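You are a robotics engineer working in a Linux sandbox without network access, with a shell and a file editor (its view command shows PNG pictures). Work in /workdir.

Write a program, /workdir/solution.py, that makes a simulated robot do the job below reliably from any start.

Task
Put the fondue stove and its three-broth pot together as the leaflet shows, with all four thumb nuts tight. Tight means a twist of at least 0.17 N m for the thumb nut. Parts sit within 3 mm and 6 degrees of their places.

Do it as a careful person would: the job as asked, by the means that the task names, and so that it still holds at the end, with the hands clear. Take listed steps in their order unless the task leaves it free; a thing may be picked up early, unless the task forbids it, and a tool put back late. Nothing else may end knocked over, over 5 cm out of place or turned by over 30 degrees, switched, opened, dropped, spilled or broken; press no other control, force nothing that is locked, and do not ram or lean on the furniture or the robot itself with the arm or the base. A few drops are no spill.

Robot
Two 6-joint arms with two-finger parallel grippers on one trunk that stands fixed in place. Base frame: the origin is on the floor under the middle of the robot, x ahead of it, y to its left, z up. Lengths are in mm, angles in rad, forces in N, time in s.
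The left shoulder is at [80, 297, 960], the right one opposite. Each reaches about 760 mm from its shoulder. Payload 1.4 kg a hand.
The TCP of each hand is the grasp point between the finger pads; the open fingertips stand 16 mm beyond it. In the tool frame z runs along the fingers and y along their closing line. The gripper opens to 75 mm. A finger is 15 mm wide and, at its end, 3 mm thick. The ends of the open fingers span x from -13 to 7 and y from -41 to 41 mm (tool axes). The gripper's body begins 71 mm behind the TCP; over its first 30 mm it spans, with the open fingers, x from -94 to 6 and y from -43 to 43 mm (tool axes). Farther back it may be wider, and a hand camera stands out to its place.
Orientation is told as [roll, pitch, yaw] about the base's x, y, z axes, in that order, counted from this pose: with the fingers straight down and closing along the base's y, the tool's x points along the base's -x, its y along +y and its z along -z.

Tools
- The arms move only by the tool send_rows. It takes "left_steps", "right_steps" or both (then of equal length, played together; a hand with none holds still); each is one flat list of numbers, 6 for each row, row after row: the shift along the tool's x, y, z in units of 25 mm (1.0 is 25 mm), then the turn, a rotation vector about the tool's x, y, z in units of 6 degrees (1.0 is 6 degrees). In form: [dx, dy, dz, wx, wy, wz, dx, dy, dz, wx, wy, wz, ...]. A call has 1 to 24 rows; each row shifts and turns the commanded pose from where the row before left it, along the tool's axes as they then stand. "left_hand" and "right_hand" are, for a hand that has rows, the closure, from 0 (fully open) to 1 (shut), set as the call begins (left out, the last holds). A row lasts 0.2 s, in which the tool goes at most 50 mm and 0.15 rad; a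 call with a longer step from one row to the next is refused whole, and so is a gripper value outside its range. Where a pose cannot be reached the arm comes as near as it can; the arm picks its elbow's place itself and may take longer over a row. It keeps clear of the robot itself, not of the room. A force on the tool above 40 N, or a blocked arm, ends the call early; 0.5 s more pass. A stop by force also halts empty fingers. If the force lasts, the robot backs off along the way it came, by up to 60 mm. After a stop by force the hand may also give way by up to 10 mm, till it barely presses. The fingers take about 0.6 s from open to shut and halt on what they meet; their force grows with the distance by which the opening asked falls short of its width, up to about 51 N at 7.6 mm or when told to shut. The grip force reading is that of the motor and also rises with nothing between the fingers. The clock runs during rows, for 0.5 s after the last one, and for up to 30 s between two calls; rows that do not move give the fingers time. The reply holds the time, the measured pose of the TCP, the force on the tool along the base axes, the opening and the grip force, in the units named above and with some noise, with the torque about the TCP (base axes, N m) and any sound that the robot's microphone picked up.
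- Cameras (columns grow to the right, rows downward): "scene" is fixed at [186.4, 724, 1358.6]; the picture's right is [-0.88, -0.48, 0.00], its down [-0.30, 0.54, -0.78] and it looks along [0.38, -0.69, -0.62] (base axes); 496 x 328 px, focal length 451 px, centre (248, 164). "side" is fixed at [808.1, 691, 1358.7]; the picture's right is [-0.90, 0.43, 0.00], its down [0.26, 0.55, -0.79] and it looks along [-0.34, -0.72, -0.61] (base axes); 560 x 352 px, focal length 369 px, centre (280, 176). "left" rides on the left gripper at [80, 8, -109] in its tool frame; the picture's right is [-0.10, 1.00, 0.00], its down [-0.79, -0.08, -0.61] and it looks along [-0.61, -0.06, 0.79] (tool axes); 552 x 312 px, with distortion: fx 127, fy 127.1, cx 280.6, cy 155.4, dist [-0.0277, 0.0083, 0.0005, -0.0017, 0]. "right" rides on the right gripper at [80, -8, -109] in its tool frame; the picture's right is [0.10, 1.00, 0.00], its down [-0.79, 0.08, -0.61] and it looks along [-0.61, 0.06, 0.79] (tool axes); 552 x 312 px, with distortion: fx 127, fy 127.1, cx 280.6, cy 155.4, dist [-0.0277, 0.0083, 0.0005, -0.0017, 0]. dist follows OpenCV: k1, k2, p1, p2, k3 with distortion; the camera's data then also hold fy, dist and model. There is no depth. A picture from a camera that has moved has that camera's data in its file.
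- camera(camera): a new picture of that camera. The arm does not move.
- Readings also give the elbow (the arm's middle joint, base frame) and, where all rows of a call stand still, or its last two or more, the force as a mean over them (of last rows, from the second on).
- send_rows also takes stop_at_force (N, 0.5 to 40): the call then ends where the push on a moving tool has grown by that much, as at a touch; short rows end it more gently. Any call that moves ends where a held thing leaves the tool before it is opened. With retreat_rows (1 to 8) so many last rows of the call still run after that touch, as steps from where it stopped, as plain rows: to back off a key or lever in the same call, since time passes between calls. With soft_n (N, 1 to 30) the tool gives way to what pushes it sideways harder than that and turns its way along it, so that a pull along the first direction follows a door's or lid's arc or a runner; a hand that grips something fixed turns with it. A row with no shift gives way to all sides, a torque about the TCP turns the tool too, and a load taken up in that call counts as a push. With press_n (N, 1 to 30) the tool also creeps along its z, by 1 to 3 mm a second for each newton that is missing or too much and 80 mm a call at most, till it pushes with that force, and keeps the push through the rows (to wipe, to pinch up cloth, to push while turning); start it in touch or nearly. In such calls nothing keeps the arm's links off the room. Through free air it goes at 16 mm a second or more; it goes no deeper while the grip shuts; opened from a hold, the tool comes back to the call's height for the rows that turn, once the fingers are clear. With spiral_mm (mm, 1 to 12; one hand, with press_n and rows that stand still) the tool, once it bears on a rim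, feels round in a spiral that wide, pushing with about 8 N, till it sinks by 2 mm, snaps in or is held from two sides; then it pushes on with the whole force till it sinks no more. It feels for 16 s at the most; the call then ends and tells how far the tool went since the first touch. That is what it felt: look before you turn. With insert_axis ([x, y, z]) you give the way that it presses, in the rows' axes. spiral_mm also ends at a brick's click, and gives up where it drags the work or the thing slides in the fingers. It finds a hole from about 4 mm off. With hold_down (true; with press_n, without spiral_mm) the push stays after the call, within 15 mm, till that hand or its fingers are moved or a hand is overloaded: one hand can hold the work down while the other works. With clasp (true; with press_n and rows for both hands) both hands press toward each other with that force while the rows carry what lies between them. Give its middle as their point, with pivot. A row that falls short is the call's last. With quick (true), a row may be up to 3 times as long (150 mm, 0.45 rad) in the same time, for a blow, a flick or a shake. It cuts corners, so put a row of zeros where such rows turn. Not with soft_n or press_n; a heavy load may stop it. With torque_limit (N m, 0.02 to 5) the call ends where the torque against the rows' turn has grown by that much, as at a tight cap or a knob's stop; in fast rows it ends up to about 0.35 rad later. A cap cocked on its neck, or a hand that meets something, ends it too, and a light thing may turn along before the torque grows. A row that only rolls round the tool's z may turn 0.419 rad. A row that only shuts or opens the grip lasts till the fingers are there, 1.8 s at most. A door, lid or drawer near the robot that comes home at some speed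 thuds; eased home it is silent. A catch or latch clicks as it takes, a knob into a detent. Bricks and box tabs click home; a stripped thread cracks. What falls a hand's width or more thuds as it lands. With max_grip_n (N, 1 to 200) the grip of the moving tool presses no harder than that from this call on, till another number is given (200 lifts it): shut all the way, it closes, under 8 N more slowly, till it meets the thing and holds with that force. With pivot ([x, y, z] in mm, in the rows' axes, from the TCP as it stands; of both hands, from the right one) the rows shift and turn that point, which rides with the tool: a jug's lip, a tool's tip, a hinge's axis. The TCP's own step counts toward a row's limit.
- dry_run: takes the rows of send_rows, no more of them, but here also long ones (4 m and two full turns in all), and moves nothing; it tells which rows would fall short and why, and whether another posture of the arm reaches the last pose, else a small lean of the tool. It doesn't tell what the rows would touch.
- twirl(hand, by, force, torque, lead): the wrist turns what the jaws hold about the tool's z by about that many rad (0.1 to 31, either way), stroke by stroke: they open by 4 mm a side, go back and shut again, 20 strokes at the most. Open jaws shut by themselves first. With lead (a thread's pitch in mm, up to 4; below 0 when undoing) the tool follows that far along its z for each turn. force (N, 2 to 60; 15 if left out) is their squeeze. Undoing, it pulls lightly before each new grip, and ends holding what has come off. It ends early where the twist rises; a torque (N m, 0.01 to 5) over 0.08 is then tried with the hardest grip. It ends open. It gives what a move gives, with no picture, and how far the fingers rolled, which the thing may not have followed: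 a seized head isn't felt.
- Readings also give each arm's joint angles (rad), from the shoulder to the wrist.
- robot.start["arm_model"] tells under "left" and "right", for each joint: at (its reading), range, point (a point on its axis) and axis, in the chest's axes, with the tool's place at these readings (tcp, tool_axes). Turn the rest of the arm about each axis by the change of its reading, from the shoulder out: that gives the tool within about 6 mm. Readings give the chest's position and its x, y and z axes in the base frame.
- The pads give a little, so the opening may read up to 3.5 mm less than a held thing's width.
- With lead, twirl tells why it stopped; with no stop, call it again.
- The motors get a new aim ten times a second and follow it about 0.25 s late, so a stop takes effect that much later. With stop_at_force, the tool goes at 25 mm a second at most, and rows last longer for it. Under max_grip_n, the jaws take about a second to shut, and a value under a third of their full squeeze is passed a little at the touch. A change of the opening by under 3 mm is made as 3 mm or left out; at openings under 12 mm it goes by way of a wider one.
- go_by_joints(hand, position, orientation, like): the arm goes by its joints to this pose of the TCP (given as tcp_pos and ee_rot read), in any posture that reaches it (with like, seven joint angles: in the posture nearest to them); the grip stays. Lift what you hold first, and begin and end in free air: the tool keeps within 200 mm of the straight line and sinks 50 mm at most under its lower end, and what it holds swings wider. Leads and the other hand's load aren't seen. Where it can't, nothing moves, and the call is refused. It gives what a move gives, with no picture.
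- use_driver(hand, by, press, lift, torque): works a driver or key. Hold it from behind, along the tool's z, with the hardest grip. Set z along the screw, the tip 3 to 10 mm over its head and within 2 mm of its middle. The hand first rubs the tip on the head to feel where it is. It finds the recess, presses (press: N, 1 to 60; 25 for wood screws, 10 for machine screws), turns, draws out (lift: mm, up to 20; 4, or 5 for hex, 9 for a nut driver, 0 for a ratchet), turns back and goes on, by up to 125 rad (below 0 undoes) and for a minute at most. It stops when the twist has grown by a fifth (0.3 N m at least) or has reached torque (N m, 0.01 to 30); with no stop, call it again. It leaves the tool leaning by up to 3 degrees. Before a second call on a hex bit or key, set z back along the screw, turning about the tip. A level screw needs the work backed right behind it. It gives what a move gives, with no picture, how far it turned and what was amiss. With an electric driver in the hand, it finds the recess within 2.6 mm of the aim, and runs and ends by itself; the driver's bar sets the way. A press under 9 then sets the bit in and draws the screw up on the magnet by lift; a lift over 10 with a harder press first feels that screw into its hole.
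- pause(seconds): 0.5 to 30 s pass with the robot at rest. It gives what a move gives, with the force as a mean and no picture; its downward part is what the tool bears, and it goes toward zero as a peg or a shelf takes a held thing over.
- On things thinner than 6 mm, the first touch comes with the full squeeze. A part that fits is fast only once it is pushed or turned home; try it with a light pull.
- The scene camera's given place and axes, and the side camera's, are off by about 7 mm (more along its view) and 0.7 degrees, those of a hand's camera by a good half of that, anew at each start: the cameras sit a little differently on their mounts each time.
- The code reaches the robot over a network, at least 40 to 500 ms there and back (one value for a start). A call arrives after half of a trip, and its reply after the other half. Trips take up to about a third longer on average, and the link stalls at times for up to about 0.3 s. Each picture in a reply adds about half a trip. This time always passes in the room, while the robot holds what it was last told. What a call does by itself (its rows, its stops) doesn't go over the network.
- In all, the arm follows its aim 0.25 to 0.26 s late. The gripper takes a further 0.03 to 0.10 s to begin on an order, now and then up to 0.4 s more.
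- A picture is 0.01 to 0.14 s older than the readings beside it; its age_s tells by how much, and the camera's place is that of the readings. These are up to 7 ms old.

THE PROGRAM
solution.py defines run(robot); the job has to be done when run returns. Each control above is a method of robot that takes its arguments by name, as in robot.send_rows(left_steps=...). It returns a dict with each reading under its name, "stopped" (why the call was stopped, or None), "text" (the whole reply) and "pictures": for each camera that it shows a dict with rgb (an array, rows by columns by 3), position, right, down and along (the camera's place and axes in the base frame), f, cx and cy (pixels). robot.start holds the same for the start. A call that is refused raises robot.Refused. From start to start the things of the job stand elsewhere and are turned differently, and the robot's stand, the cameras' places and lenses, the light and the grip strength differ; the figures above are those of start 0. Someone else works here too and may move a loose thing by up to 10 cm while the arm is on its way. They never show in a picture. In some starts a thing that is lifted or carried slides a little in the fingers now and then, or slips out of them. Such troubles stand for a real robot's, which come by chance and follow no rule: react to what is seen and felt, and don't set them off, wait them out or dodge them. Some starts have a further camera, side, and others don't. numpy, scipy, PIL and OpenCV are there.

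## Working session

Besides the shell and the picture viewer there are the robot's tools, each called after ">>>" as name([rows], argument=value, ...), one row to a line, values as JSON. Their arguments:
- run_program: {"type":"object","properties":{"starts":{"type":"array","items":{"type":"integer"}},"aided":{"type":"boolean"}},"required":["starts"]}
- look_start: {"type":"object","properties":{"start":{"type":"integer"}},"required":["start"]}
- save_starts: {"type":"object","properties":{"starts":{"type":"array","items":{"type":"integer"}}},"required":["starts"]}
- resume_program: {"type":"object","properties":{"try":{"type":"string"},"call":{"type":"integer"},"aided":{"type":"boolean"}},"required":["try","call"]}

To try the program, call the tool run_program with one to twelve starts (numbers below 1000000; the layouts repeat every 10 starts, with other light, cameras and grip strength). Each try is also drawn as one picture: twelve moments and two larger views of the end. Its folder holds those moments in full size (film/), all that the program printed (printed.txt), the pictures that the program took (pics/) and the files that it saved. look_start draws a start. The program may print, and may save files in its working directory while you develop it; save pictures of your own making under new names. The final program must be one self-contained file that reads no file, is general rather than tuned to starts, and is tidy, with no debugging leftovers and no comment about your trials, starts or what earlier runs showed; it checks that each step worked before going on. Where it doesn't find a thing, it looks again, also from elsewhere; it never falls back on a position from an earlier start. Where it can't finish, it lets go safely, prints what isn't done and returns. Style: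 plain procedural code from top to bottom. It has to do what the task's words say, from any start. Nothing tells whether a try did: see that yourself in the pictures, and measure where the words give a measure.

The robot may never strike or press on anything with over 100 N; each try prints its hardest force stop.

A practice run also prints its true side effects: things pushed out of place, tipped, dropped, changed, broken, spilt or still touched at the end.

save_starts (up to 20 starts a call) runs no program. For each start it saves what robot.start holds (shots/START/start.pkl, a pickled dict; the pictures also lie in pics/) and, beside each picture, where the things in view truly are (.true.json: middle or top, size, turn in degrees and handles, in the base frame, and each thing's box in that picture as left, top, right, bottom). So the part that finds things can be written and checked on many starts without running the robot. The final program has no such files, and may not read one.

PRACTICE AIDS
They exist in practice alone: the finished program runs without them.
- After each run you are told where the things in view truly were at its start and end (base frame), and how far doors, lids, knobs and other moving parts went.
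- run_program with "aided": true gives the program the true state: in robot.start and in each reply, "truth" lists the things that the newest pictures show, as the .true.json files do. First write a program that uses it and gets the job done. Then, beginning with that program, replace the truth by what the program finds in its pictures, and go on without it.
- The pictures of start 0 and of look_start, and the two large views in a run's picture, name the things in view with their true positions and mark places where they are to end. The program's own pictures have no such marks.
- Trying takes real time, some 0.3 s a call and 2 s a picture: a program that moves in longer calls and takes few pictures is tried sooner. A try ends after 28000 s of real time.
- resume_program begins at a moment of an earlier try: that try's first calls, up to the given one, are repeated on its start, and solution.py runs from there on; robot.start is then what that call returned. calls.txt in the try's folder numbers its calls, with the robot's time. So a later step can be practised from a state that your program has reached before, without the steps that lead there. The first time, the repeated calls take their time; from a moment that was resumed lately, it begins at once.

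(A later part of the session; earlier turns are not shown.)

```bash
cd /workdir && cat src/a_math.py src/b0_solids.py src/b2_kinds.py
```

```text
import cv2
import numpy as np
from scipy import ndimage
from scipy.spatial import ConvexHull, cKDTree
from scipy.spatial.transform import Rotation

# ---------------------------------------------------------------- frames

DEG = np.pi / 180
UP = np.array([0.0, 0.0, 1.0])
TABLE = 740.0
FINGERS_DOWN = np.diag([-1.0, 1.0, -1.0])


def check(condition, trouble):
    if not condition:
        raise RuntimeError(trouble)


def rot(vector):
    vector = np.array(vector, float)
    return Rotation.from_rotvec(vector.reshape(-1, 3)).as_matrix().reshape(vector.shape + (3,))


def rotvec(matrix):
    return Rotation.from_matrix(matrix[..., :3, :3]).as_rotvec()


def frame(position=(0, 0, 0), axes=np.eye(3)):
    position = np.asarray(position, float)
    pose = np.zeros(np.broadcast_shapes(position.shape[:-1], axes.shape[:-2]) + (4, 4))
    pose[..., :3, :3], pose[..., :3, 3], pose[..., 3, 3] = axes, position, 1
    return pose


def squared(axes):
    u, _, vt = np.linalg.svd(np.column_stack(axes))
    return u @ vt


def upright(x, y, z, yaw=0.0):
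    return frame((x, y, z), rot(UP * yaw))


def inv(pose):
    return np.linalg.inv(pose)


def apply(pose, points):
    return np.asarray(points, float) @ pose[:3, :3].T + pose[:3, 3]


def nudged(pose, step):
    """The pose shifted by step[:3] and turned about its own origin by step[3:], in base axes."""
    return frame(pose[..., :3, 3] + step[..., :3], rot(step[..., 3:]) @ pose[..., :3, :3])


def gap(pose, other):
    """The step that nudges other onto pose."""
    turn = pose[..., :3, :3] @ np.swapaxes(other[..., :3, :3], -1, -2)
    return np.concatenate([pose[..., :3, 3] - other[..., :3, 3], rotvec(turn)], -1)


def shifted(pose, shift):
    return frame(pose[..., :3, 3] + shift, pose[..., :3, :3])


def skew(vector):
    return np.cross(np.eye(3), vector)


def adjoint(pose):
    """Takes a small shift and turn in a pose's own axes to the same motion about the base frame's origin."""
    axes = pose[:3, :3]
    return np.block([[axes, skew(pose[:3, 3]) @ axes], [np.zeros((3, 3)), axes]])


def yaw_of(pose):
    return np.arctan2(pose[1, 0] - pose[0, 1], pose[0, 0] + pose[1, 1])


def lean_of(pose):
    return np.arccos(np.clip(pose[..., 2, 2], -1, 1))


def wrap(angle, period=2 * np.pi):
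    return (angle + period / 2) % period - period / 2


def norm(vectors):
    return np.linalg.norm(vectors, axis=-1)


def unit(vectors):
    return vectors / np.maximum(norm(vectors), 1e-9)[..., None]


def heading(angle):
    return np.stack([np.cos(angle), np.sin(angle), np.zeros_like(angle, float)], -1)


def bearing(vectors):
    return np.arctan2(vectors[..., 1], vectors[..., 0])


def aimed(course, tilt):
    """The tool's axes with the jaws closing level and the fingers leaning by tilt toward the course."""
    course, tilt = np.broadcast_arrays(course, tilt)
    return rot(np.multiply.outer(course, UP)) @ rot(np.multiply.outer(tilt, [0, -1, 0])) @ FINGERS_DOWN

# ---------------------------------------------------------------- shapes
# A look has a colour, on a table of brightness 160, and spreads of log brightness and of two hues.
# The first four are vague: they may be brighter or darker than what lies beside them.

LOOKS = {"unknown": ((100, 100, 100), (9, 9, 9)), "blind": ((100, 100, 100), (9, 9, 9)),
         "mirror": ((105, 105, 112), (0.9, 0.07, 0.09)), "rod": ((105, 105, 112), (0.9, 0.07, 0.09)),
         "table": ((160, 160, 157), (0.6, 0.06, 0.08)), "black": ((30, 30, 31), (0.5, 0.12, 0.12)),
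         "finger": ((40, 40, 40), (0.5, 0.12, 0.12)), "slate": ((82, 85, 90), (0.4, 0.06, 0.07)),
         "steel": ((108, 108, 115), (0.55, 0.05, 0.07)),
         "dim": ((84, 84, 91), (0.55, 0.05, 0.07)), "blue": ((42, 72, 118), (0.6, 0.25, 0.35)),
         "paste": ((65, 140, 205), (0.5, 0.2, 0.25)), "brass": ((108, 85, 37), (0.6, 0.12, 0.22)),
         "wood": ((108, 81, 57), (0.5, 0.1, 0.14)), "hole": ((45, 32, 18), (0.9, 0.3, 0.4)),
         "red": ((100, 47, 45), (0.5, 0.35, 0.2)), "cream": ((120, 114, 99), (0.5, 0.07, 0.08))}
LOOK = {name: k for k, name in enumerate(LOOKS)}
VAGUE = np.arange(len(LOOKS)) < 4
COLOURS, SPREADS = np.array(list(LOOKS.values())).swapaxes(0, 1)


def lathe(profile, looks, at=(0, 0)):
    """A turned solid: its profile of (radius, height) runs outward below and upward outside."""
    profile = np.array(profile, float)
    low, high = profile[:, 1].min(), profile[:, 1].max()
    at = np.array([at[0], at[1], 0.0])
    circles = profile[:-1] if np.all(profile[0] == profile[-1]) else profile
    return {"profile": profile, "at": at, "circles": circles[circles[:, 0] > 0],
            "looks": np.array([LOOK[name] for name in looks]),
            "middle": at + UP * (low + high) / 2, "reach": np.hypot(profile[:, 0].max(), (high - low) / 2)}


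def block(corners, look):
    """A convex solid round its corners."""
    corners = np.array(corners, float)
    hull = ConvexHull(corners)
    edges = [corners[np.delete(face, j)] for k, face in enumerate(hull.simplices)
             for j, other in enumerate(hull.neighbors[k])
             if other > k and hull.equations[k, :3] @ hull.equations[other, :3] < 0.9999]
    middle = corners.mean(0)
    return {"planes": np.unique(hull.equations.round(6), axis=0), "edges": edges, "corners": corners,
            "looks": np.array([LOOK[look]]), "middle": middle, "reach": norm(corners - middle).max()}


def slab(middle, half, look, yaw=0.0):
    signs = np.array([(x, y, z) for x in (-1, 1) for y in (-1, 1) for z in (-1, 1)])
    return block(apply(upright(*middle, yaw), signs * half), look)

# foot: radius on the table; period: degrees after which it looks the same (0: round);
# sure, likely: the scores that count as a find in one picture and in several.
KINDS = {
    "base": dict(count=1, foot=87, period=90, sure=0.42, likely=0.3),
    "pot": dict(count=1, foot=63, period=180, sure=0.33, likely=0.22),
    "ring": dict(count=1, foot=75, period=90, sure=0.45, likely=0.35),
    "tin": dict(count=1, foot=25, period=0, sure=0.4, likely=0.3),
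    "cover": dict(count=1, foot=29, period=0, sure=0.4, likely=0.3),
    "cup": dict(count=1, foot=29, period=0, sure=0.5, likely=0.35),
    "snuffer": dict(count=1, foot=25, period=0, sure=0.5, likely=0.3),
    "dish": dict(count=1, foot=45, period=0, sure=0.4, likely=0.24),
    "guard": dict(count=1, foot=72, period=0, sure=0.4, likely=0.22),
    "leg": dict(count=4, foot=11, period=0, sure=0.4, likely=0.27),
    "nut": dict(count=4, foot=12, period=0, sure=0.4, likely=0.3),
    "divider": dict(count=1, foot=20, period=120, sure=0.4, likely=0.28),
}
ROOM = (230, -640), (870, 540)

# width: what lies between the pads; opening: on the way there; low, top: the heights between which the pads hold;
# wall: for a part that is held by its wall, that wall's radius.
GRIPS = {
    "base": dict(width=6, opening=30, low=42, top=70),
    "dish": dict(width=3, opening=17, low=8, top=20, wall=45.5),
    "cup": dict(width=58, opening=75, low=11, top=28),
    "tin": dict(width=50, opening=67, low=27, top=38),
    "cover": dict(width=58, opening=75, low=3, top=19),
    "snuffer": dict(width=15, opening=33, low=10, top=22),
    "leg": dict(width=22, opening=42, low=45, top=80),
    "ring": dict(width=18.5, opening=36, low=1.5, top=10, wall=66),
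    "nut": dict(width=25, opening=42, low=1.5, top=13),
    "pot": dict(width=4, opening=22, low=58, top=90, wall=68.5),
    "divider": dict(width=17, opening=35, low=74, top=96),
    "guard": dict(width=4, opening=20, low=15, top=23, wall=45),
}

# The leaflet's steps in order. height: of the part's place above the table; entry: how far above that place it first
# meets its seat; rim: the radius at which it does; play: the room that the seat leaves; yaw: its turn on the base.
SEATS = {
    "dish": dict(on="base", height=12, entry=6, rim=47, play=1.5),
    "cup": dict(on="dish", height=16, entry=6.5, rim=29, play=1.5),
    "tin": dict(on="cup", height=20, entry=24, rim=25, play=1),
    "cover": dict(on="tin", height=44, entry=14, rim=26, play=1),
    "snuffer": dict(on="cover", height=59, entry=4, rim=12, play=1.2),
    "leg": dict(on="base", height=18, entry=101, rim=4, play=1.2),
    "ring": dict(on="base", height=98, entry=21, rim=80, play=0.8),
    "nut": dict(on="base", height=114, entry=5, rim=3, play=0.2),
    "pot": dict(on="ring", height=100, entry=8, rim=55, play=1.8, yaw=90 * DEG),
    "divider": dict(on="pot", height=112, entry=79, rim=50, play=1.2),
    "guard": dict(on="pot", height=183, entry=8, rim=60, play=1.5),
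}
NUT_DOWN = 108.0  # the height of a nut that bears on the ring
TWIST = 0.33  # N m; well above what counts as tight, as the joints' friction shows in the reading
```

```bash
cd /workdir && cat src/b1_shapes.py src/c_see.py
```

```text
def mirrored(corners, side, look):
    return [block([(x, side * y, z) for x, y, z in corners], look)]


CORNERS = np.array([(67.0, 67.0), (67.0, -67.0), (-67.0, 67.0), (-67.0, -67.0)])
SHAPES = {
    "base": [slab((0, 0, 9), (87.5, 87.5, 9), "slate"), lathe([(48.5, 18.05), (0, 18.05)], ["mirror"])]
            + [lathe([(3, 18), (3, 119), (0, 119)], ["rod"] * 2, corner) for corner in CORNERS],
    "dish": [lathe([(0, 0), (47, 0), (47, 20), (44, 20), (44, 4), (34, 4), (34, 10.5), (30.7, 10), (30.7, 4), (0, 4)],
                   ["mirror", "mirror", "steel", "dim", "dim", "dim", "steel", "dim", "dim"])],
    "cup": [lathe([(0, 0), (29, 0), (29, 28), (26, 28), (26, 4), (0, 4)], ["black"] * 5)],
    "tin": [lathe([(0, 0), (25, 0), (25, 37), (21.3, 38), (0, 38)], ["blue", "blue", "blue", "paste"])],
    "cover": [lathe([(26, 0), (29, 0), (29, 19), (13.3, 19), (13.3, 16), (26, 16), (26, 0)], ["brass"] * 6)],
    "snuffer": [lathe([(7.8, 8.7), (7.8, 22), (0, 22)], ["black"] * 2),
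                lathe([(0, 0), (12, 0), (12, 4), (25, 7), (25, 8.4), (0, 8.8)], ["dim"] * 3 + ["steel"] * 2)],
    "leg": [lathe([(4.4, 0), (10.3, 0), (10.8, 0.5), (10.8, 79.5), (10.3, 80), (4.4, 80), (4.4, 0)], ["wood"] * 5 + ["hole"])],
    "ring": [lathe([(57, 0), (76.3, 0), (76.3, 10), (57, 10), (57, 0)], ["black"] * 4)]
            + [lathe([(4, 0), (12.5, 0), (12.5, 10), (4, 10), (4, 0)], ["black"] * 4, corner) for corner in CORNERS]
            + [slab((*0.84 * corner, 5), (7, 7, 5), "black", bearing(corner)) for corner in CORNERS],
    "nut": [lathe([(3, 0), (11.3, 0), (12.5, 1.2), (12.5, 11.8), (11.3, 13), (3, 13), (3, 0)], ["brass"] * 5 + ["hole"])],
    "pot": [lathe([(0, 0), (55, 0), (55, 7), (66, 7), (70, 12), (70, 90), (67.5, 90), (67, 11), (0, 11)],
                  ["red"] * 6 + ["cream"] * 2)]
           + [slab((side * 84, 0, 69), (16, 15, 5), "black") for side in (-1, 1)],
    "divider": [lathe([(0, 76), (8.5, 76), (8.5, 96), (0, 96)], ["black"] * 3)]
               + [slab(33 * heading(turn) + 33 * UP, (33, 1, 33), "mirror", turn) for turn in np.radians([0, 120, 240])],
    "guard": [lathe([(63, 0), (66, 0), (66, 7.5), (72, 9), (47, 13), (47, 23), (43.5, 23), (43.5, 7.5), (63, 7.5), (63, 0)],
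                    ["rod"] * 3 + ["mirror"] * 4 + ["rod"] * 2)],
}
FINGER_TIP = [(7, 0, 16), (7, 2.3, 16), (-4, 0, 16), (-4, 2, 16), (-16, 0, 3.6), (-16, 2, 3.6)]
FINGER_WAIST = [(7, 0, -10.7), (7, 7.2, -10.7), (-25.3, 0, -10.7), (-25.3, 3, -10.7)]
FINGER_ROOT = [(7, 0, -48), (7, 22.7, -48), (-49, 0, -48), (-49, 10, -48)]
FINGER_MOUNT = [(x, y, z) for x in (9, -90) for y in (-2, 28) for z in (-46, -75)]
FINGER_HULL = FINGER_MOUNT + [(x, y, 22) for x in (12, -12) for y in (-5, 9)]
FINGERS = {side: mirrored(FINGER_TIP + FINGER_WAIST, side, "finger") + mirrored(FINGER_WAIST + FINGER_ROOT, side, "finger")
           + mirrored(FINGER_MOUNT, side, "blind") for side in (-1, 1)}
FINGER_BLINDS = {side: mirrored(FINGER_HULL, side, "blind") for side in (-1, 1)}
HAND = [slab((-43, 0, -80), (53, 50, 23), "blind"), slab((-43, 0, -150), (34, 34, 50), "blind")]
HAND_CAMERA = {side: [block(apply(frame((86.7, 8 * side, -117.7), rot((0, -0.66, 0))), slab((0, 0, 0), (15, 15, 15), "blind")["corners"]),
                            "blind"), slab((40, 5 * side, -118), (50, 12, 9), "blind")] for side in (-1, 1)}
# ---------------------------------------------------------------- pictures


def make_view(picture):
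    """A picture with its camera's data, and its colours as brightness and two hues."""
    rgb = np.asarray(picture["rgb"], np.float32)
    pose = frame(picture["position"], squared([picture["right"], picture["down"], picture["along"]]))
    soft = cv2.GaussianBlur(rgb, (0, 0), 2)
    plain = (soft.max(2) < 1.35 * soft.min(2)) & (soft.mean(2) > np.median(soft.mean(2))) & (soft.max(2) < 245)
    cast = np.median(soft[plain] / soft[plain].mean(1, keepdims=True), 0) if plain.sum() > 500 else np.ones(3)
    rgb = (rgb / cast).astype(np.float32)
    return {"pose": pose, "told": pose.copy(), "rgb": rgb, "tones": cv2.GaussianBlur(tones(rgb), (0, 0), 0.6),
            "focal": np.array([picture["f"], picture.get("fy", picture["f"])]),
            "centre": np.array([picture["cx"], picture["cy"]]) - 0.5,
            "dist": np.array(picture.get("dist", np.zeros(5)), float),
            "size": np.array(rgb.shape[1::-1]), "blinds": []}


def tones(rgb):
    red, green, blue = np.moveaxis(np.asarray(rgb, np.float32), -1, 0)
    return np.stack([(red + green + blue) / 3, 1.2 * (red - green), 0.6 * (red + green) - 1.2 * blue], -1)


TONES = tones(COLOURS)


def distort(view, flat):
    k1, k2, p1, p2, k3 = view["dist"]
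    x, y = flat[..., 0], flat[..., 1]
    r2 = np.minimum(x * x + y * y, 8.0)
    gain = 1 + r2 * (k1 + r2 * (k2 + r2 * k3))
    return np.stack([x * gain + 2 * p1 * x * y + p2 * (r2 + 2 * x * x),
                     y * gain + p1 * (r2 + 2 * y * y) + 2 * p2 * x * y], -1)


def project(view, points, pose=None):
    """The pixels of points; what lies behind the camera lands far outside the picture."""
    local = apply(inv(view["pose"] if pose is None else pose), points)
    pixels = distort(view, local[..., :2] / np.maximum(local[..., 2:], 1.0)) * view["focal"] + view["centre"]
    return np.where(local[..., 2:] > 5, pixels, -1e4)


def rays(view, pixels):
    seen = (np.asarray(pixels, float) - view["centre"]) / view["focal"]
    flat = seen.copy()
    for _ in range(12):
        flat += 0.6 * (seen - distort(view, flat))
    return unit(np.concatenate([flat, np.ones_like(flat[..., :1])], -1)) @ view["pose"][:3, :3].T


def within(view, pixels, margin=2.0):
    return np.all((pixels >= margin) & (pixels <= view["size"] - 1 - margin), -1)


def sample(image, pixels):
    shape = pixels.shape[:-1]
    spots = [pixels[..., 1].ravel(), pixels[..., 0].ravel()]
    if image.ndim == 2:
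        return ndimage.map_coordinates(image, spots, order=1, mode="nearest").reshape(shape)
    return np.stack([sample(image[..., k], pixels) for k in range(image.shape[2])], -1)


# ---------------------------------------------------------------- what a camera should see


def hit_lathe(solid, origin, directions):
    o = origin - solid["at"]
    r0, z0 = solid["profile"][:-1].T
    r1, z1 = solid["profile"][1:].T
    dx, dy, dz = directions.T[:, :, None]
    level = np.abs(z1 - z0) < 1e-6
    slope = (r1 - r0) / np.where(level, 1.0, z1 - z0)
    radius = r0 + slope * (o[2] - z0)
    a = dx * dx + dy * dy - (slope * dz) ** 2
    b = o[0] * dx + o[1] * dy - radius * slope * dz
    root = np.sqrt(b * b - a * (o[0] ** 2 + o[1] ** 2 - radius ** 2))
    best = np.full(a.shape, np.inf)
    for t in ((-b - root) / a, (-b + root) / a):
        z = o[2] + t * dz
        best = np.where(~level & (t > 1) & (t < best) & ((z - z0) * (z - z1) <= 0), t, best)
    t = (z0 - o[2]) / dz
    r = np.hypot(o[0] + t * dx, o[1] + t * dy)
    best = np.where(level & (t > 1) & ((r - r0) * (r - r1) <= 0), t, best)
    return best.min(1), solid["looks"][best.argmin(1)]


def hit_block(solid, origin, directions):
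    normals, offsets = solid["planes"][:, :3], solid["planes"][:, 3]
    closing = directions @ normals.T
    t = -(normals @ origin + offsets) / closing
    enter = np.where(closing < 0, t, -np.inf).max(1)
    leave = np.where(closing >= 0, t, np.inf).min(1)
    return np.where((enter < leave) & (enter > 1), enter, np.inf), np.full(len(t), solid["looks"][0])


def trace(things, origin, directions):
    """For each ray: how far it goes, the look of what it meets, and which thing that is (-1 for none)."""
    with np.errstate(all="ignore"):
        depth = np.where(directions[:, 2] < -1e-3, (TABLE - 0.3 - origin[2]) / directions[:, 2], np.inf)
        look = np.where(depth < 900, LOOK["table"], LOOK["unknown"])
        owner = np.full(len(directions), -1)
        for k, thing in enumerate(things):
            o, d = apply(inv(thing["pose"]), origin), directions @ thing["pose"][:3, :3]
            for solid in thing["shape"]:
                towards = solid["middle"] - o
                near = np.flatnonzero(towards @ towards - np.maximum(d @ towards, 0) ** 2 < solid["reach"] ** 2)
                if len(near):
                    t, looks = (hit_lathe if "profile" in solid else hit_block)(solid, o, d[near])
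                    first = t < depth[near]
                    near = near[first]
                    depth[near], look[near], owner[near] = t[first], looks[first], k
    return depth, look, owner


def outline(shape, eye, spacing):
    """Points, with their tangents, on all lines of a shape that may show as edges to an eye in its frame."""
    points, tangents = [], []

    def add_line(a, b):
        count = int(np.clip(round(norm(b - a) / spacing), 1, 40))
        points.append(a + np.outer((np.arange(count) + 0.5) / count, b - a))
        tangents.append(np.tile(unit(b - a), (count, 1)))

    for solid in shape:
        if "profile" not in solid:
            for a, b in solid["edges"]:
                add_line(a, b)
            continue
        o = eye - solid["at"]
        for radius, z in solid["circles"]:
            count = int(np.clip(2 * np.pi * radius / spacing, 10, 100))
            angles = np.arange(count) * 2 * np.pi / count
            points.append(solid["at"] + radius * heading(angles) + UP * z)
            tangents.append(heading(angles + np.pi / 2))
        for (r0, z0), (r1, z1) in zip(solid["profile"][:-1], solid["profile"][1:]):
            if z1 - z0 > 1.5:
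                cosine = (r0 + (r1 - r0) / (z1 - z0) * (o[2] - z0)) / max(np.hypot(o[0], o[1]), 1e-6)
                for side in (-1, 1) if abs(cosine) < 1 else ():
                    out = heading(np.arctan2(o[1], o[0]) + side * np.arccos(cosine))
                    add_line(solid["at"] + r0 * out + UP * z0, solid["at"] + r1 * out + UP * z1)
    return np.concatenate(points), np.concatenate(tangents)


def expected_edges(view, things, wanted, pixel_step=2.5):
    """The edges of the wanted things that the view should show, with the change of colour across each."""
    eye, axis = view["pose"][:3, 3], view["pose"][:3, 2]
    local, world, ahead, index = [], [], [], []
    for k in wanted:
        pose = things[k]["pose"]
        spacing = pixel_step * max((pose[:3, 3] - eye) @ axis, 70) / view["focal"][0]
        points, tangents = outline(things[k]["shape"], apply(inv(pose), eye), spacing)
        local.append(points)
        world.append(apply(pose, points))
        ahead.append(tangents @ pose[:3, :3].T)
        index.append(np.full(len(points), k))
    local, world, ahead, index = map(np.concatenate, (local, world, ahead, index))
    pixels = project(view, world)
    keep = within(view, pixels, 4)
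    local, world, ahead, index, pixels = (a[keep] for a in (local, world, ahead, index, pixels))
    along = unit(project(view, world + 0.01 * ahead) - pixels)
    across = unit(np.cross(world - eye, ahead))
    normals = np.stack([-along[:, 1], along[:, 0]], 1)
    scale = np.sum((project(view, world + 0.01 * across) - pixels) * normals, 1) / 0.01
    scale = np.where(np.abs(scale) < 1e-3, 1e-3, scale)
    offsets = np.array([-1.8, -0.01, 0.01, 1.8]) / scale[:, None]
    directions = unit((world - eye)[:, None] + offsets[..., None] * across[:, None])
    depth, look, owner = (a.reshape(-1, 4) for a in
                          trace(list(things) + view["blinds"], eye, directions.reshape(-1, 3)))
    behind = depth[:, 1:3] - norm(world - eye)[:, None]
    visible = (behind.min(1) > -3) & np.any((behind < 3) & (owner[:, 1:3] == index[:, None]), 1)
    visible &= (look[:, 1] != look[:, 2]) & np.all(look != LOOK["blind"], 1)
    change = TONES[look[:, 2]] - TONES[look[:, 1]]
    vague = VAGUE[look[:, 1]] | VAGUE[look[:, 2]]
    visible &= vague | (norm(change) > 15)
    clear = (look[:, 0] == look[:, 1]) & (look[:, 2] == look[:, 3])
    edges = {"local": local, "world": world, "thing": index, "pixel": pixels, "normal": normals,
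             "change": unit(change), "vague": vague, "looks": look[:, 1:3], "slope": across * scale[:, None],
             "outward": (owner[:, 1] == index) * 1.0 - (owner[:, 2] == index),
             "worth": np.where(clear, 1.0, 0.4) * np.where(vague, 0.5, 1.0)}
    return {key: value[visible] for key, value in edges.items()}


def contrast(change, expected, vague):
    """How strongly a change of colour speaks for an edge; it counts most where it goes the expected way."""
    return np.where(vague, 0.7 * norm(change), np.maximum(np.sum(change * expected, -1), 0.55 * norm(change)))


def edge_strength(view, edges, pixels, step=0.75):
    """How well the picture shows each expected edge at the given pixels (edges by trials by 2)."""
    normals = edges["normal"][:, None]
    low, high = sample(view["tones"], pixels - step * normals), sample(view["tones"], pixels + step * normals)
    change = (high - low) / (25 + (high[..., :1] + low[..., :1]).mean(1, keepdims=True) / 2)
    return contrast(change, edges["change"][:, None], edges["vague"][:, None])


def match_edges(view, edges, reach):
    """Looks across each expected edge for the real one; gives how many pixels off it is and how much that counts."""
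    shifts = np.arange(-reach - 0.5, reach + 0.75, 0.5)
    normals = edges["normal"][:, None]
    along = normals[..., ::-1] * [1, -1]
    line = edges["pixel"][:, None] + shifts[:, None] * normals
    strength = sum(edge_strength(view, edges, line + k * along) for k in (-0.8, 0.8)) / 2
    left, middle, right = strength[:, :-2], strength[:, 1:-1], strength[:, 2:]
    peaks = np.where((middle >= left) & (middle > right), np.clip(middle, 0, None), 0)
    best = np.argmax(np.sqrt(peaks) * np.exp(-0.5 * (shifts[1:-1] / reach) ** 2 * 2), 1)
    rows = np.arange(len(best))
    a, b, c = left[rows, best], middle[rows, best], right[rows, best]
    shift = shifts[1:-1][best] + 0.25 * (a - c) / np.minimum(a - 2 * b + c, -1e-6)
    return np.clip(shift, -reach, reach), np.clip((peaks[rows, best] - 0.025) / 0.15, 0, 1) * edges["worth"]
```

```bash
cd /workdir && cat src/d_arm.py src/e_track.py
```

```text
# ---------------------------------------------------------------- arms

JOINTS = [0, 1, 3, 4, 5, 6]
LEVER = np.array([1, 1, 1, 200, 200, 200.0])
SIDES = {"left": 1, "right": -1}
WORLD = {}
ARMS = {}


def make_arm(start, name):
    model = start["arm_model"][name]
    chest = frame(start["chest position"], squared(start["chest axes"]))
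    points = apply(chest, model["point"])[JOINTS]
    axes = unit(np.array(model["axis"])[JOINTS] @ chest[:3, :3].T)
    twists = np.zeros((6, 4, 4))
    for twist, point, axis in zip(twists, points, axes):
        twist[:3, :3], twist[:3, 3] = skew(axis), np.cross(point, axis)
    at = np.array(model["at"])[JOINTS]
    return {"name": name, "points": points, "axes": axes, "joints": twists, "at": at,
            "range": np.array(model["range"])[JOINTS].T, "tool": chest @ frame(model["tcp"], squared(model["tool_axes"])),
            "angles": at.copy(), "opening": 75, "load": None, "errors": np.zeros(6), "play": np.eye(4),
            "aim": at.copy(), "way": np.zeros(6), "lag": np.outer([0, 1], [0.1, 0.3, 0.3, 0.8, 0.5, 0.6]) * DEG,
            "lag_cov": np.tile(np.diag([0.3, 0.4]) ** 2, (6, 1, 1)) * DEG ** 2}


def forward(arm, angles):
    """The TCP's pose and the joints' points and axes, for one set of joint angles or many."""
    pose, points, axes = np.eye(4) * np.ones(np.shape(angles)[:-1] + (1, 1)), [], []
    for k, twist in enumerate(arm["joints"]):
        points.append(pose[..., :3, :3] @ arm["points"][k] + pose[..., :3, 3])
        axes.append(pose[..., :3, :3] @ arm["axes"][k])
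        turn = (angles[..., k] - arm["at"][k])[..., None, None]
        pose = pose @ (np.eye(4) + np.sin(turn) * twist + (1 - np.cos(turn)) * twist @ twist)
    return pose @ arm["tool"], np.stack(points, -2), np.stack(axes, -2)


def inverse(arm, poses, guess=None, rounds=25):
    """The joint angles for TCP poses, and by how many mm they miss."""
    angles = np.ones(poses.shape[:-2] + (1,)) * (arm["at"] if guess is None else guess)
    if guess is None:
        turn = bearing(poses[..., :3, 3] - 240 * poses[..., :3, 2] - arm["points"][0])
        angles[..., 0] += wrap(turn - bearing(arm["points"][3] - arm["points"][0])) * arm["axes"][0, 2]
    for _ in range(rounds):
        pose, points, axes = forward(arm, angles)
        turn = np.cross(pose[..., :3, :3], poses[..., :3, :3], axis=-2).sum(-1) / 2
        miss = np.concatenate([poses[..., :3, 3] - pose[..., :3, 3], turn], -1) * LEVER
        if norm(miss).max() < 0.005:
            break
        slopes = np.concatenate([np.cross(axes, pose[..., None, :3, 3] - points), axes], -1) * LEVER
        step = np.linalg.solve(slopes @ np.swapaxes(slopes, -1, -2) + 30 * np.eye(6), slopes @ miss[..., None])[..., 0]
        angles = np.clip(angles + step / np.maximum(1, np.abs(step).max(-1, keepdims=True) / 0.3), *arm["range"])
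    return angles, norm(miss)


def tool(arm, angles=None):
    """Where the TCP truly is, as far as the pictures have told."""
    return forward(arm, (arm["angles"] if angles is None else angles) + arm["errors"])[0] @ arm["play"]


def solve(arm, poses, guess=None):
    """The joint readings at which the TCP truly has these poses, and by how many mm they miss."""
    angles, miss = inverse(arm, poses @ inv(arm["play"]), guess)
    return angles - arm["errors"], miss


def take_readings(reply):
    WORLD["reply"] = reply
    for name, arm in ARMS.items():
        axes = Rotation.from_euler("xyz", reply[name + "_ee_rot"]).as_matrix() @ FINGERS_DOWN
        arm["angles"] = inverse(arm, frame(reply[name + "_tcp_pos"], axes), np.array(reply[name + "_joint angles"])[JOINTS])[0]
        arm["width"] = reply[name + "_gripper_width"]


def rows_along(arm, track):
    """The rows that lead an arm along joint angles; each joint is told to run ahead by what its friction costs."""
    rows, pose = [], arm["told"]
    for angles in track:
        arm["way"] = np.clip(arm["way"] + (angles - arm["aim"]) / (0.04 * DEG), -1, 1)
        arm["aim"] = angles
        ahead = forward(arm, angles + arm["lag"][0] + arm["lag"][1] * arm["way"])[0]
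        step = inv(pose) @ ahead
        row = np.r_[step[:3, 3], rotvec(step)]
        row /= max(1, norm(row[:3]) / 49, norm(row[3:]) / 0.148)
        pose = pose @ frame(row[:3], rot(row[3:]))
        rows += [float(x) for x in np.r_[row[:3] / 25, row[3:] / (6 * DEG)]]
    arm["told"] = pose
    return rows


def learn_lag(arm, travel):
    """Refines, after a move in free air, each joint's sag under load and its friction's dead band."""
    lag = inverse(arm, arm["told"], arm["angles"])[0] - arm["angles"]
    for k, cov in enumerate(arm["lag_cov"]):
        cov[0, 0] += (0.03 * DEG) ** 2 + (0.004 * norm(travel)) ** 2
        cov[1, 1] += (0.01 * DEG) ** 2 + (0.002 * norm(travel)) ** 2
        if abs(travel[k]) > 0.15 * DEG and abs(lag[k]) < 5 * DEG:
            sense = np.array([1, arm["way"][k]])
            gain = cov @ sense / (sense @ cov @ sense + (0.15 * DEG) ** 2)
            arm["lag"][:, k] += gain * (lag[k] - sense @ arm["lag"][:, k])
            cov -= np.outer(gain, sense @ cov)
    arm["lag"][1] = np.maximum(arm["lag"][1], 0.03 * DEG)


def start_afresh(arm):
    """After a stop the robot's commanded pose is the measured one."""
    arm["aim"], arm["way"], arm["told"] = arm["angles"], np.zeros(6), forward(arm, arm["angles"])[0]


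def holding(arm):
    return arm["load"] is not None and abs(arm["width"] - arm["held"]) < max(0.6 * arm["held"], 0.5)


def play(tracks, opening=None, **options):
    """Leads arms along tracks of joint angles. Tells whether a limit on torque ended the move."""
    count = max(len(track) for track in tracks.values()) + 1
    for first in range(0, count, 24):
        orders = dict(options)
        for name, track in tracks.items():
            numbers = np.minimum(np.arange(first, min(first + 24, count)), len(track) - 1)
            orders[name + "_steps"] = rows_along(ARMS[name], np.asarray(track)[numbers])
            if opening is not None:
                ARMS[name]["opening"] = opening
                orders[name + "_hand"] = 1 - opening / 75
        reply = WORLD["robot"].send_rows(**orders)
        take_readings(reply)
        for name in tracks if reply["stopped"] or "out of reach" in reply["text"] else ():
            start_afresh(ARMS[name])
        for name in tracks:
            check(not ARMS[name]["load"] or holding(ARMS[name]), f"a part slipped out of the {name} hand")
        if reply["stopped"]:
            check("torque" in reply["stopped"], reply["stopped"])
            return True
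    return False


def between(poses, pace):
    """Poses along straight lines through the given ones, at most pace mm apart; a turn counts at a lever."""
    steps = []
    for start, end in zip(poses[:-1], poses[1:]):
        step = gap(end, start)
        count = int(max(norm(step[:3]), 280 * norm(step[3:])) / pace) + 1
        steps.append(nudged(start, np.outer(np.arange(1, count + 1) / count, step)))
    return np.concatenate(steps)


def follow(tracks, free=True, **options):
    """Leads hands from where they are along tracks; free tells that they touch nothing."""
    before = {name: ARMS[name]["angles"] for name in tracks}
    for name in tracks:
        ARMS[name]["aim"] = before[name]
    stopped = play(tracks, **options)
    for name in tracks if free and not stopped else ():
        learn_lag(ARMS[name], ARMS[name]["angles"] - before[name])
    return stopped


def glide(goals, pace=30, **options):
    """Moves hands, each through its list of poses."""
    return follow({name: solve(ARMS[name], between([tool(ARMS[name])] + list(poses), pace), ARMS[name]["angles"])[0]
                   for name, poses in goals.items()}, **options)


def settle(arm, goal, slack, tries=4):
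    """Brings the TCP to a pose in small steps, till it is within so many mm of it."""
    for _ in range(tries):
        if norm(gap(goal, tool(arm)) * [1, 1, 0.5, 60, 60, 60]) < slack:
            break
        glide({arm["name"]: [goal]}, pace=8)


def creep(arm, point, shift):
    """Shifts a point that rides with the hand by a few mm. Only the first three joints turn, as they stick least."""
    _, points, axes = forward(arm, arm["angles"] + arm["errors"])
    slopes = np.cross(axes[:3], point - points[:3])
    step = np.linalg.solve(slopes @ slopes.T + 100 * np.eye(3), slopes @ shift)
    step[(step * arm["way"][:3] < 0) & (np.abs(step) * norm(slopes) < 0.35)] = 0
    arm["aim"] = inverse(arm, arm["told"], arm["angles"])[0] - arm["lag"][0] - arm["lag"][1] * arm["way"]
    play({arm["name"]: [arm["aim"] + np.r_[step, 0, 0, 0]]})


def feel_round(arm):
    """Lets the robot press the held part lightly on a rim and feel round in a spiral for the way in."""
    down = [float(x) for x in -tool(arm)[2, :3]]
    take_readings(WORLD["robot"].send_rows(**{arm["name"] + "_steps": [0.0] * 12}, press_n=2, spiral_mm=5, insert_axis=down))
    start_afresh(arm)
    check(holding(arm), f"a part slipped out of the {arm['name']} hand")


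def set_jaws(arm, opening):
    arm["opening"] = opening
    reply = WORLD["robot"].send_rows(**{arm["name"] + "_steps": [0.0] * 6, arm["name"] + "_hand": 1 - opening / 75})
    take_readings(reply)
    if reply["stopped"]:
        start_afresh(arm)


def connect(robot):
    WORLD.clear()
    WORLD["robot"] = robot
    for name in SIDES:
        ARMS[name] = make_arm(robot.start, name)
    take_readings(robot.start)
    for arm in ARMS.values():
        start_afresh(arm)

# ---------------------------------------------------------------- where things are
# One Kalman filter holds the arms' errors, the cameras' mounts and the parts. Each camera and part
# has an offset from its carrier: the room (None), an arm or the stove's base.

PLAY = np.array([1.5, 1.5, 1.5, 0.3 * DEG, 0.3 * DEG, 0.3 * DEG])
CAMERAS = {}
PARTS = []


def doubts(across, height, lean, yaw):
    return np.array([across, across, height, lean * DEG, lean * DEG, yaw * DEG])


def enlist(item, doubt):
    size = len(WORLD["cov"])
    item["slot"] = np.arange(size, size + len(doubt))
    WORLD["cov"] = np.pad(WORLD["cov"], (0, len(doubt)))
    WORLD["items"].append(item)
    loosen(item, doubt)
    return item


def loosen(item, doubt):
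    WORLD["cov"][item["slot"], item["slot"]] += np.square(doubt)


def unsettle(part, doubt, about=None):
    """Adds to the doubt of a part's pose; it is told in the axes of about, or in upright ones at the part's middle."""
    about = frame(middle_of(part)) if about is None else about
    spread = inv(adjoint(pose_of(part))) @ adjoint(about) * doubt
    WORLD["cov"][np.ix_(part["slot"], part["slot"])] += spread @ spread.T


def reset(part, pose, doubt):
    """Forgets what was known of a part; it now rests in the room at about this pose."""
    part.update(carrier=None, offset=pose, found=True)
    WORLD["cov"][part["slot"]] = WORLD["cov"][:, part["slot"]] = 0
    unsettle(part, doubt)


def pose_of(item):
    if item is None:
        return np.eye(4)
    return tool(item) if "joints" in item else pose_of(item["carrier"]) @ item["offset"]


def middle_of(part):
    return apply(pose_of(part), part["shape"][0]["middle"])


def motion_of(item):
    """How the item moves with each of the filter's unknowns."""
    if item is None:
        return np.zeros((6, len(WORLD["cov"])))
    motion = motion_of(item.get("carrier"))
    if "joints" in item:
        _, points, axes = forward(item, item["angles"] + item["errors"])
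        motion[:, item["slot"][:6]] = np.hstack([np.cross(points, axes), axes]).T
    if "slot" in item:
        motion[:, item["slot"][-6:]] += adjoint(pose_of(item))
    return motion


def correct(step):
    for item in WORLD["items"]:
        own = step[item["slot"]]
        key = "play" if "joints" in item else "offset"
        item[key] = item[key] @ frame(own[-6:-3], rot(own[-3:]))
        if "joints" in item:
            item["errors"] = item["errors"] + own[:6]


def age_play(arm, least=0.01):
    """What the pictures told of an arm's play holds only near where they were taken."""
    pose = forward(arm, arm["angles"])[0]
    kept = (1 - least) * np.exp(-(norm(gap(pose, arm["seen_at"]) * LEVER) / 300) ** 2)
    arm["seen_at"] = pose
    arm["play"] = frame(kept * arm["play"][:3, 3], rot(kept * rotvec(arm["play"])))
    WORLD["cov"][arm["slot"][6:]] *= kept
    WORLD["cov"][:, arm["slot"][6:]] *= kept
    loosen(arm, np.r_[np.zeros(6), PLAY * np.sqrt(1 - kept ** 2)])


def hand_over(item, carrier):
    """From now on the item moves with this carrier."""
    pose = pose_of(item)
    change = np.eye(len(WORLD["cov"]))
    change[item["slot"]] += inv(adjoint(pose)) @ (motion_of(item["carrier"]) - motion_of(carrier))
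    WORLD["cov"] = change @ WORLD["cov"] @ change.T
    item.update(carrier=carrier, offset=inv(pose_of(carrier)) @ pose)


def believe(item, pose, doubt, seen_from=None):
    """Takes in that the item is at a pose, or appears there to a camera, within a doubt in its own axes."""
    now = pose_of(item)
    step = inv(now) @ pose
    slopes = inv(adjoint(now)) @ (motion_of(item) - motion_of(seen_from))
    gain = WORLD["cov"] @ slopes.T @ inv(slopes @ WORLD["cov"] @ slopes.T + np.diag(np.square(doubt)))
    WORLD["cov"] -= gain @ slopes @ WORLD["cov"]
    correct(gain @ np.r_[step[:3, 3], rotvec(step)])


def start_tracking(start):
    WORLD.update(cov=np.zeros((0, 0)), items=[])
    CAMERAS.clear()
    PARTS.clear()
    for arm in ARMS.values():
        arm["seen_at"] = tool(arm)
        enlist(arm, np.r_[np.full(6, 1.6 * DEG), PLAY])
    for name, picture in start["pictures"].items():
        arm = ARMS.get(name)
        offset = inv(pose_of(arm)) @ make_view(picture)["pose"]
        CAMERAS[name] = enlist({"name": name, "carrier": arm, "offset": offset, "mount": offset},
                               doubts(2.7, 5.5, 0.25, 0.25) if arm else doubts(5, 10, 0.5, 0.5))


def fingers_of(arm):
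    offsets = {side: frame((0, side * arm["width"] / 2, 0)) for side in (-1, 1)}
    return [{"kind": "finger", "carrier": arm, "shape": FINGERS[side], "offset": offset, "pose": tool(arm) @ offset}
            for side, offset in offsets.items()]


def blinds_of(arm, own):
    """Rough shapes of an arm that hide what lies behind them."""
    blinds = [{"shape": HAND, "pose": tool(arm)}]
    if own:
        return blinds
    blinds += [{"shape": FINGER_BLINDS[side], "pose": finger["pose"]} for side, finger in zip((-1, 1), fingers_of(arm))]
    joints = forward(arm, arm["angles"] + arm["errors"])[1]
    for start, end in zip(joints[:-1], joints[1:]):
        axis = unit(end - start)
        side = unit(np.cross(axis, [0.3, 0.9, 0.1]))
        link = lathe([(0, -45), (52, -45), (52, norm(end - start) + 45), (0, norm(end - start) + 45)], ["blind"] * 3)
        blinds.append({"shape": [link], "pose": frame(start, np.column_stack([side, np.cross(axis, side), axis]))})
    return blinds


def take_view(name):
    camera = CAMERAS[name]
    view = make_view(WORLD["robot"].camera(camera=name)["pictures"][name])
    arm = camera["carrier"]
    if arm:
        view["angles"] = arm["angles"] = inverse(arm, view["pose"] @ inv(camera["mount"]), arm["angles"])[0]
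        age_play(arm)
    view.update(camera=camera, pose=pose_of(camera), fingers=fingers_of(arm) if arm else [],
                blinds=[blind for other in ARMS.values() for blind in blinds_of(other, other is arm)])
    return view


def move_view(view, pose):
    """Gives a view a better camera pose; what hides things from it goes along."""
    for blind in view["blinds"]:
        blind["pose"] = pose @ inv(view["pose"]) @ blind["pose"]
    for finger in view["fingers"]:
        finger["pose"] = pose @ inv(view["camera"]["offset"]) @ finger["offset"]
    view["pose"] = pose


def scene_for(view):
    """The parts whose places are known, with their poses brought up to date, and the camera's own fingers."""
    parts = [part for part in PARTS if part["found"]]
    for part in parts:
        part["pose"] = pose_of(part)
    return parts + view["fingers"]


def evidence(edges, misses, weights):
    """The normal equations that a thing's edges give for its motion; a common shift or swelling counts little."""
    slopes = np.column_stack([edges["slope"], np.cross(edges["world"], edges["slope"]),
                              edges["normal"], edges["outward"], misses])
    sums = slopes.T @ (slopes * weights[:, None])
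    bias = np.diag([0.12, 0.12, 0.25]) ** 2
    sums -= sums[:, 6:9] @ inv(sums[6:9, 6:9] + inv(bias)) @ sums[6:9]
    return sums[:6, :6], sums[:6, 9]


def digest(view, reaches=(5, 4, 3, 2, 2)):
    """Fits all that is known to the edges in a picture. Notes for each part how much of it showed as expected."""
    size = len(WORLD["cov"])
    total = np.zeros(size)
    for reach in reaches:
        things = scene_for(view)
        edges = expected_edges(view, things, range(len(things)))
        misses, weights = match_edges(view, edges, reach)
        robust = weights / (1 + (misses / (0.25 * reach)) ** 2) / 0.8 ** 2
        matrix, vector, camera = np.zeros((size, size)), np.zeros(size), motion_of(view["camera"])
        for k, thing in enumerate(things):
            own = edges["thing"] == k
            worth = edges["worth"][own]
            thing["shown"] = worth.sum()
            thing["support"] = (worth * (weights[own] > 0.3 * worth) * (abs(misses[own]) < 1)).sum() / max(worth.sum(), 1e-9)
            if own.sum() > 5 and (reach > 2 or thing["support"] > 0.35):
                square, line = evidence({key: value[own] for key, value in edges.items()}, misses[own], robust[own])
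                motion = motion_of(thing) - camera
                matrix += motion.T @ square @ motion
                vector += motion.T @ line
        cov = np.linalg.solve(np.eye(size) + WORLD["cov"] @ matrix, WORLD["cov"])
        step = cov @ (vector + matrix @ total) - total
        correct(step)
        total += step
        move_view(view, pose_of(view["camera"]))
    WORLD["cov"] = (cov + cov.T) / 2
```

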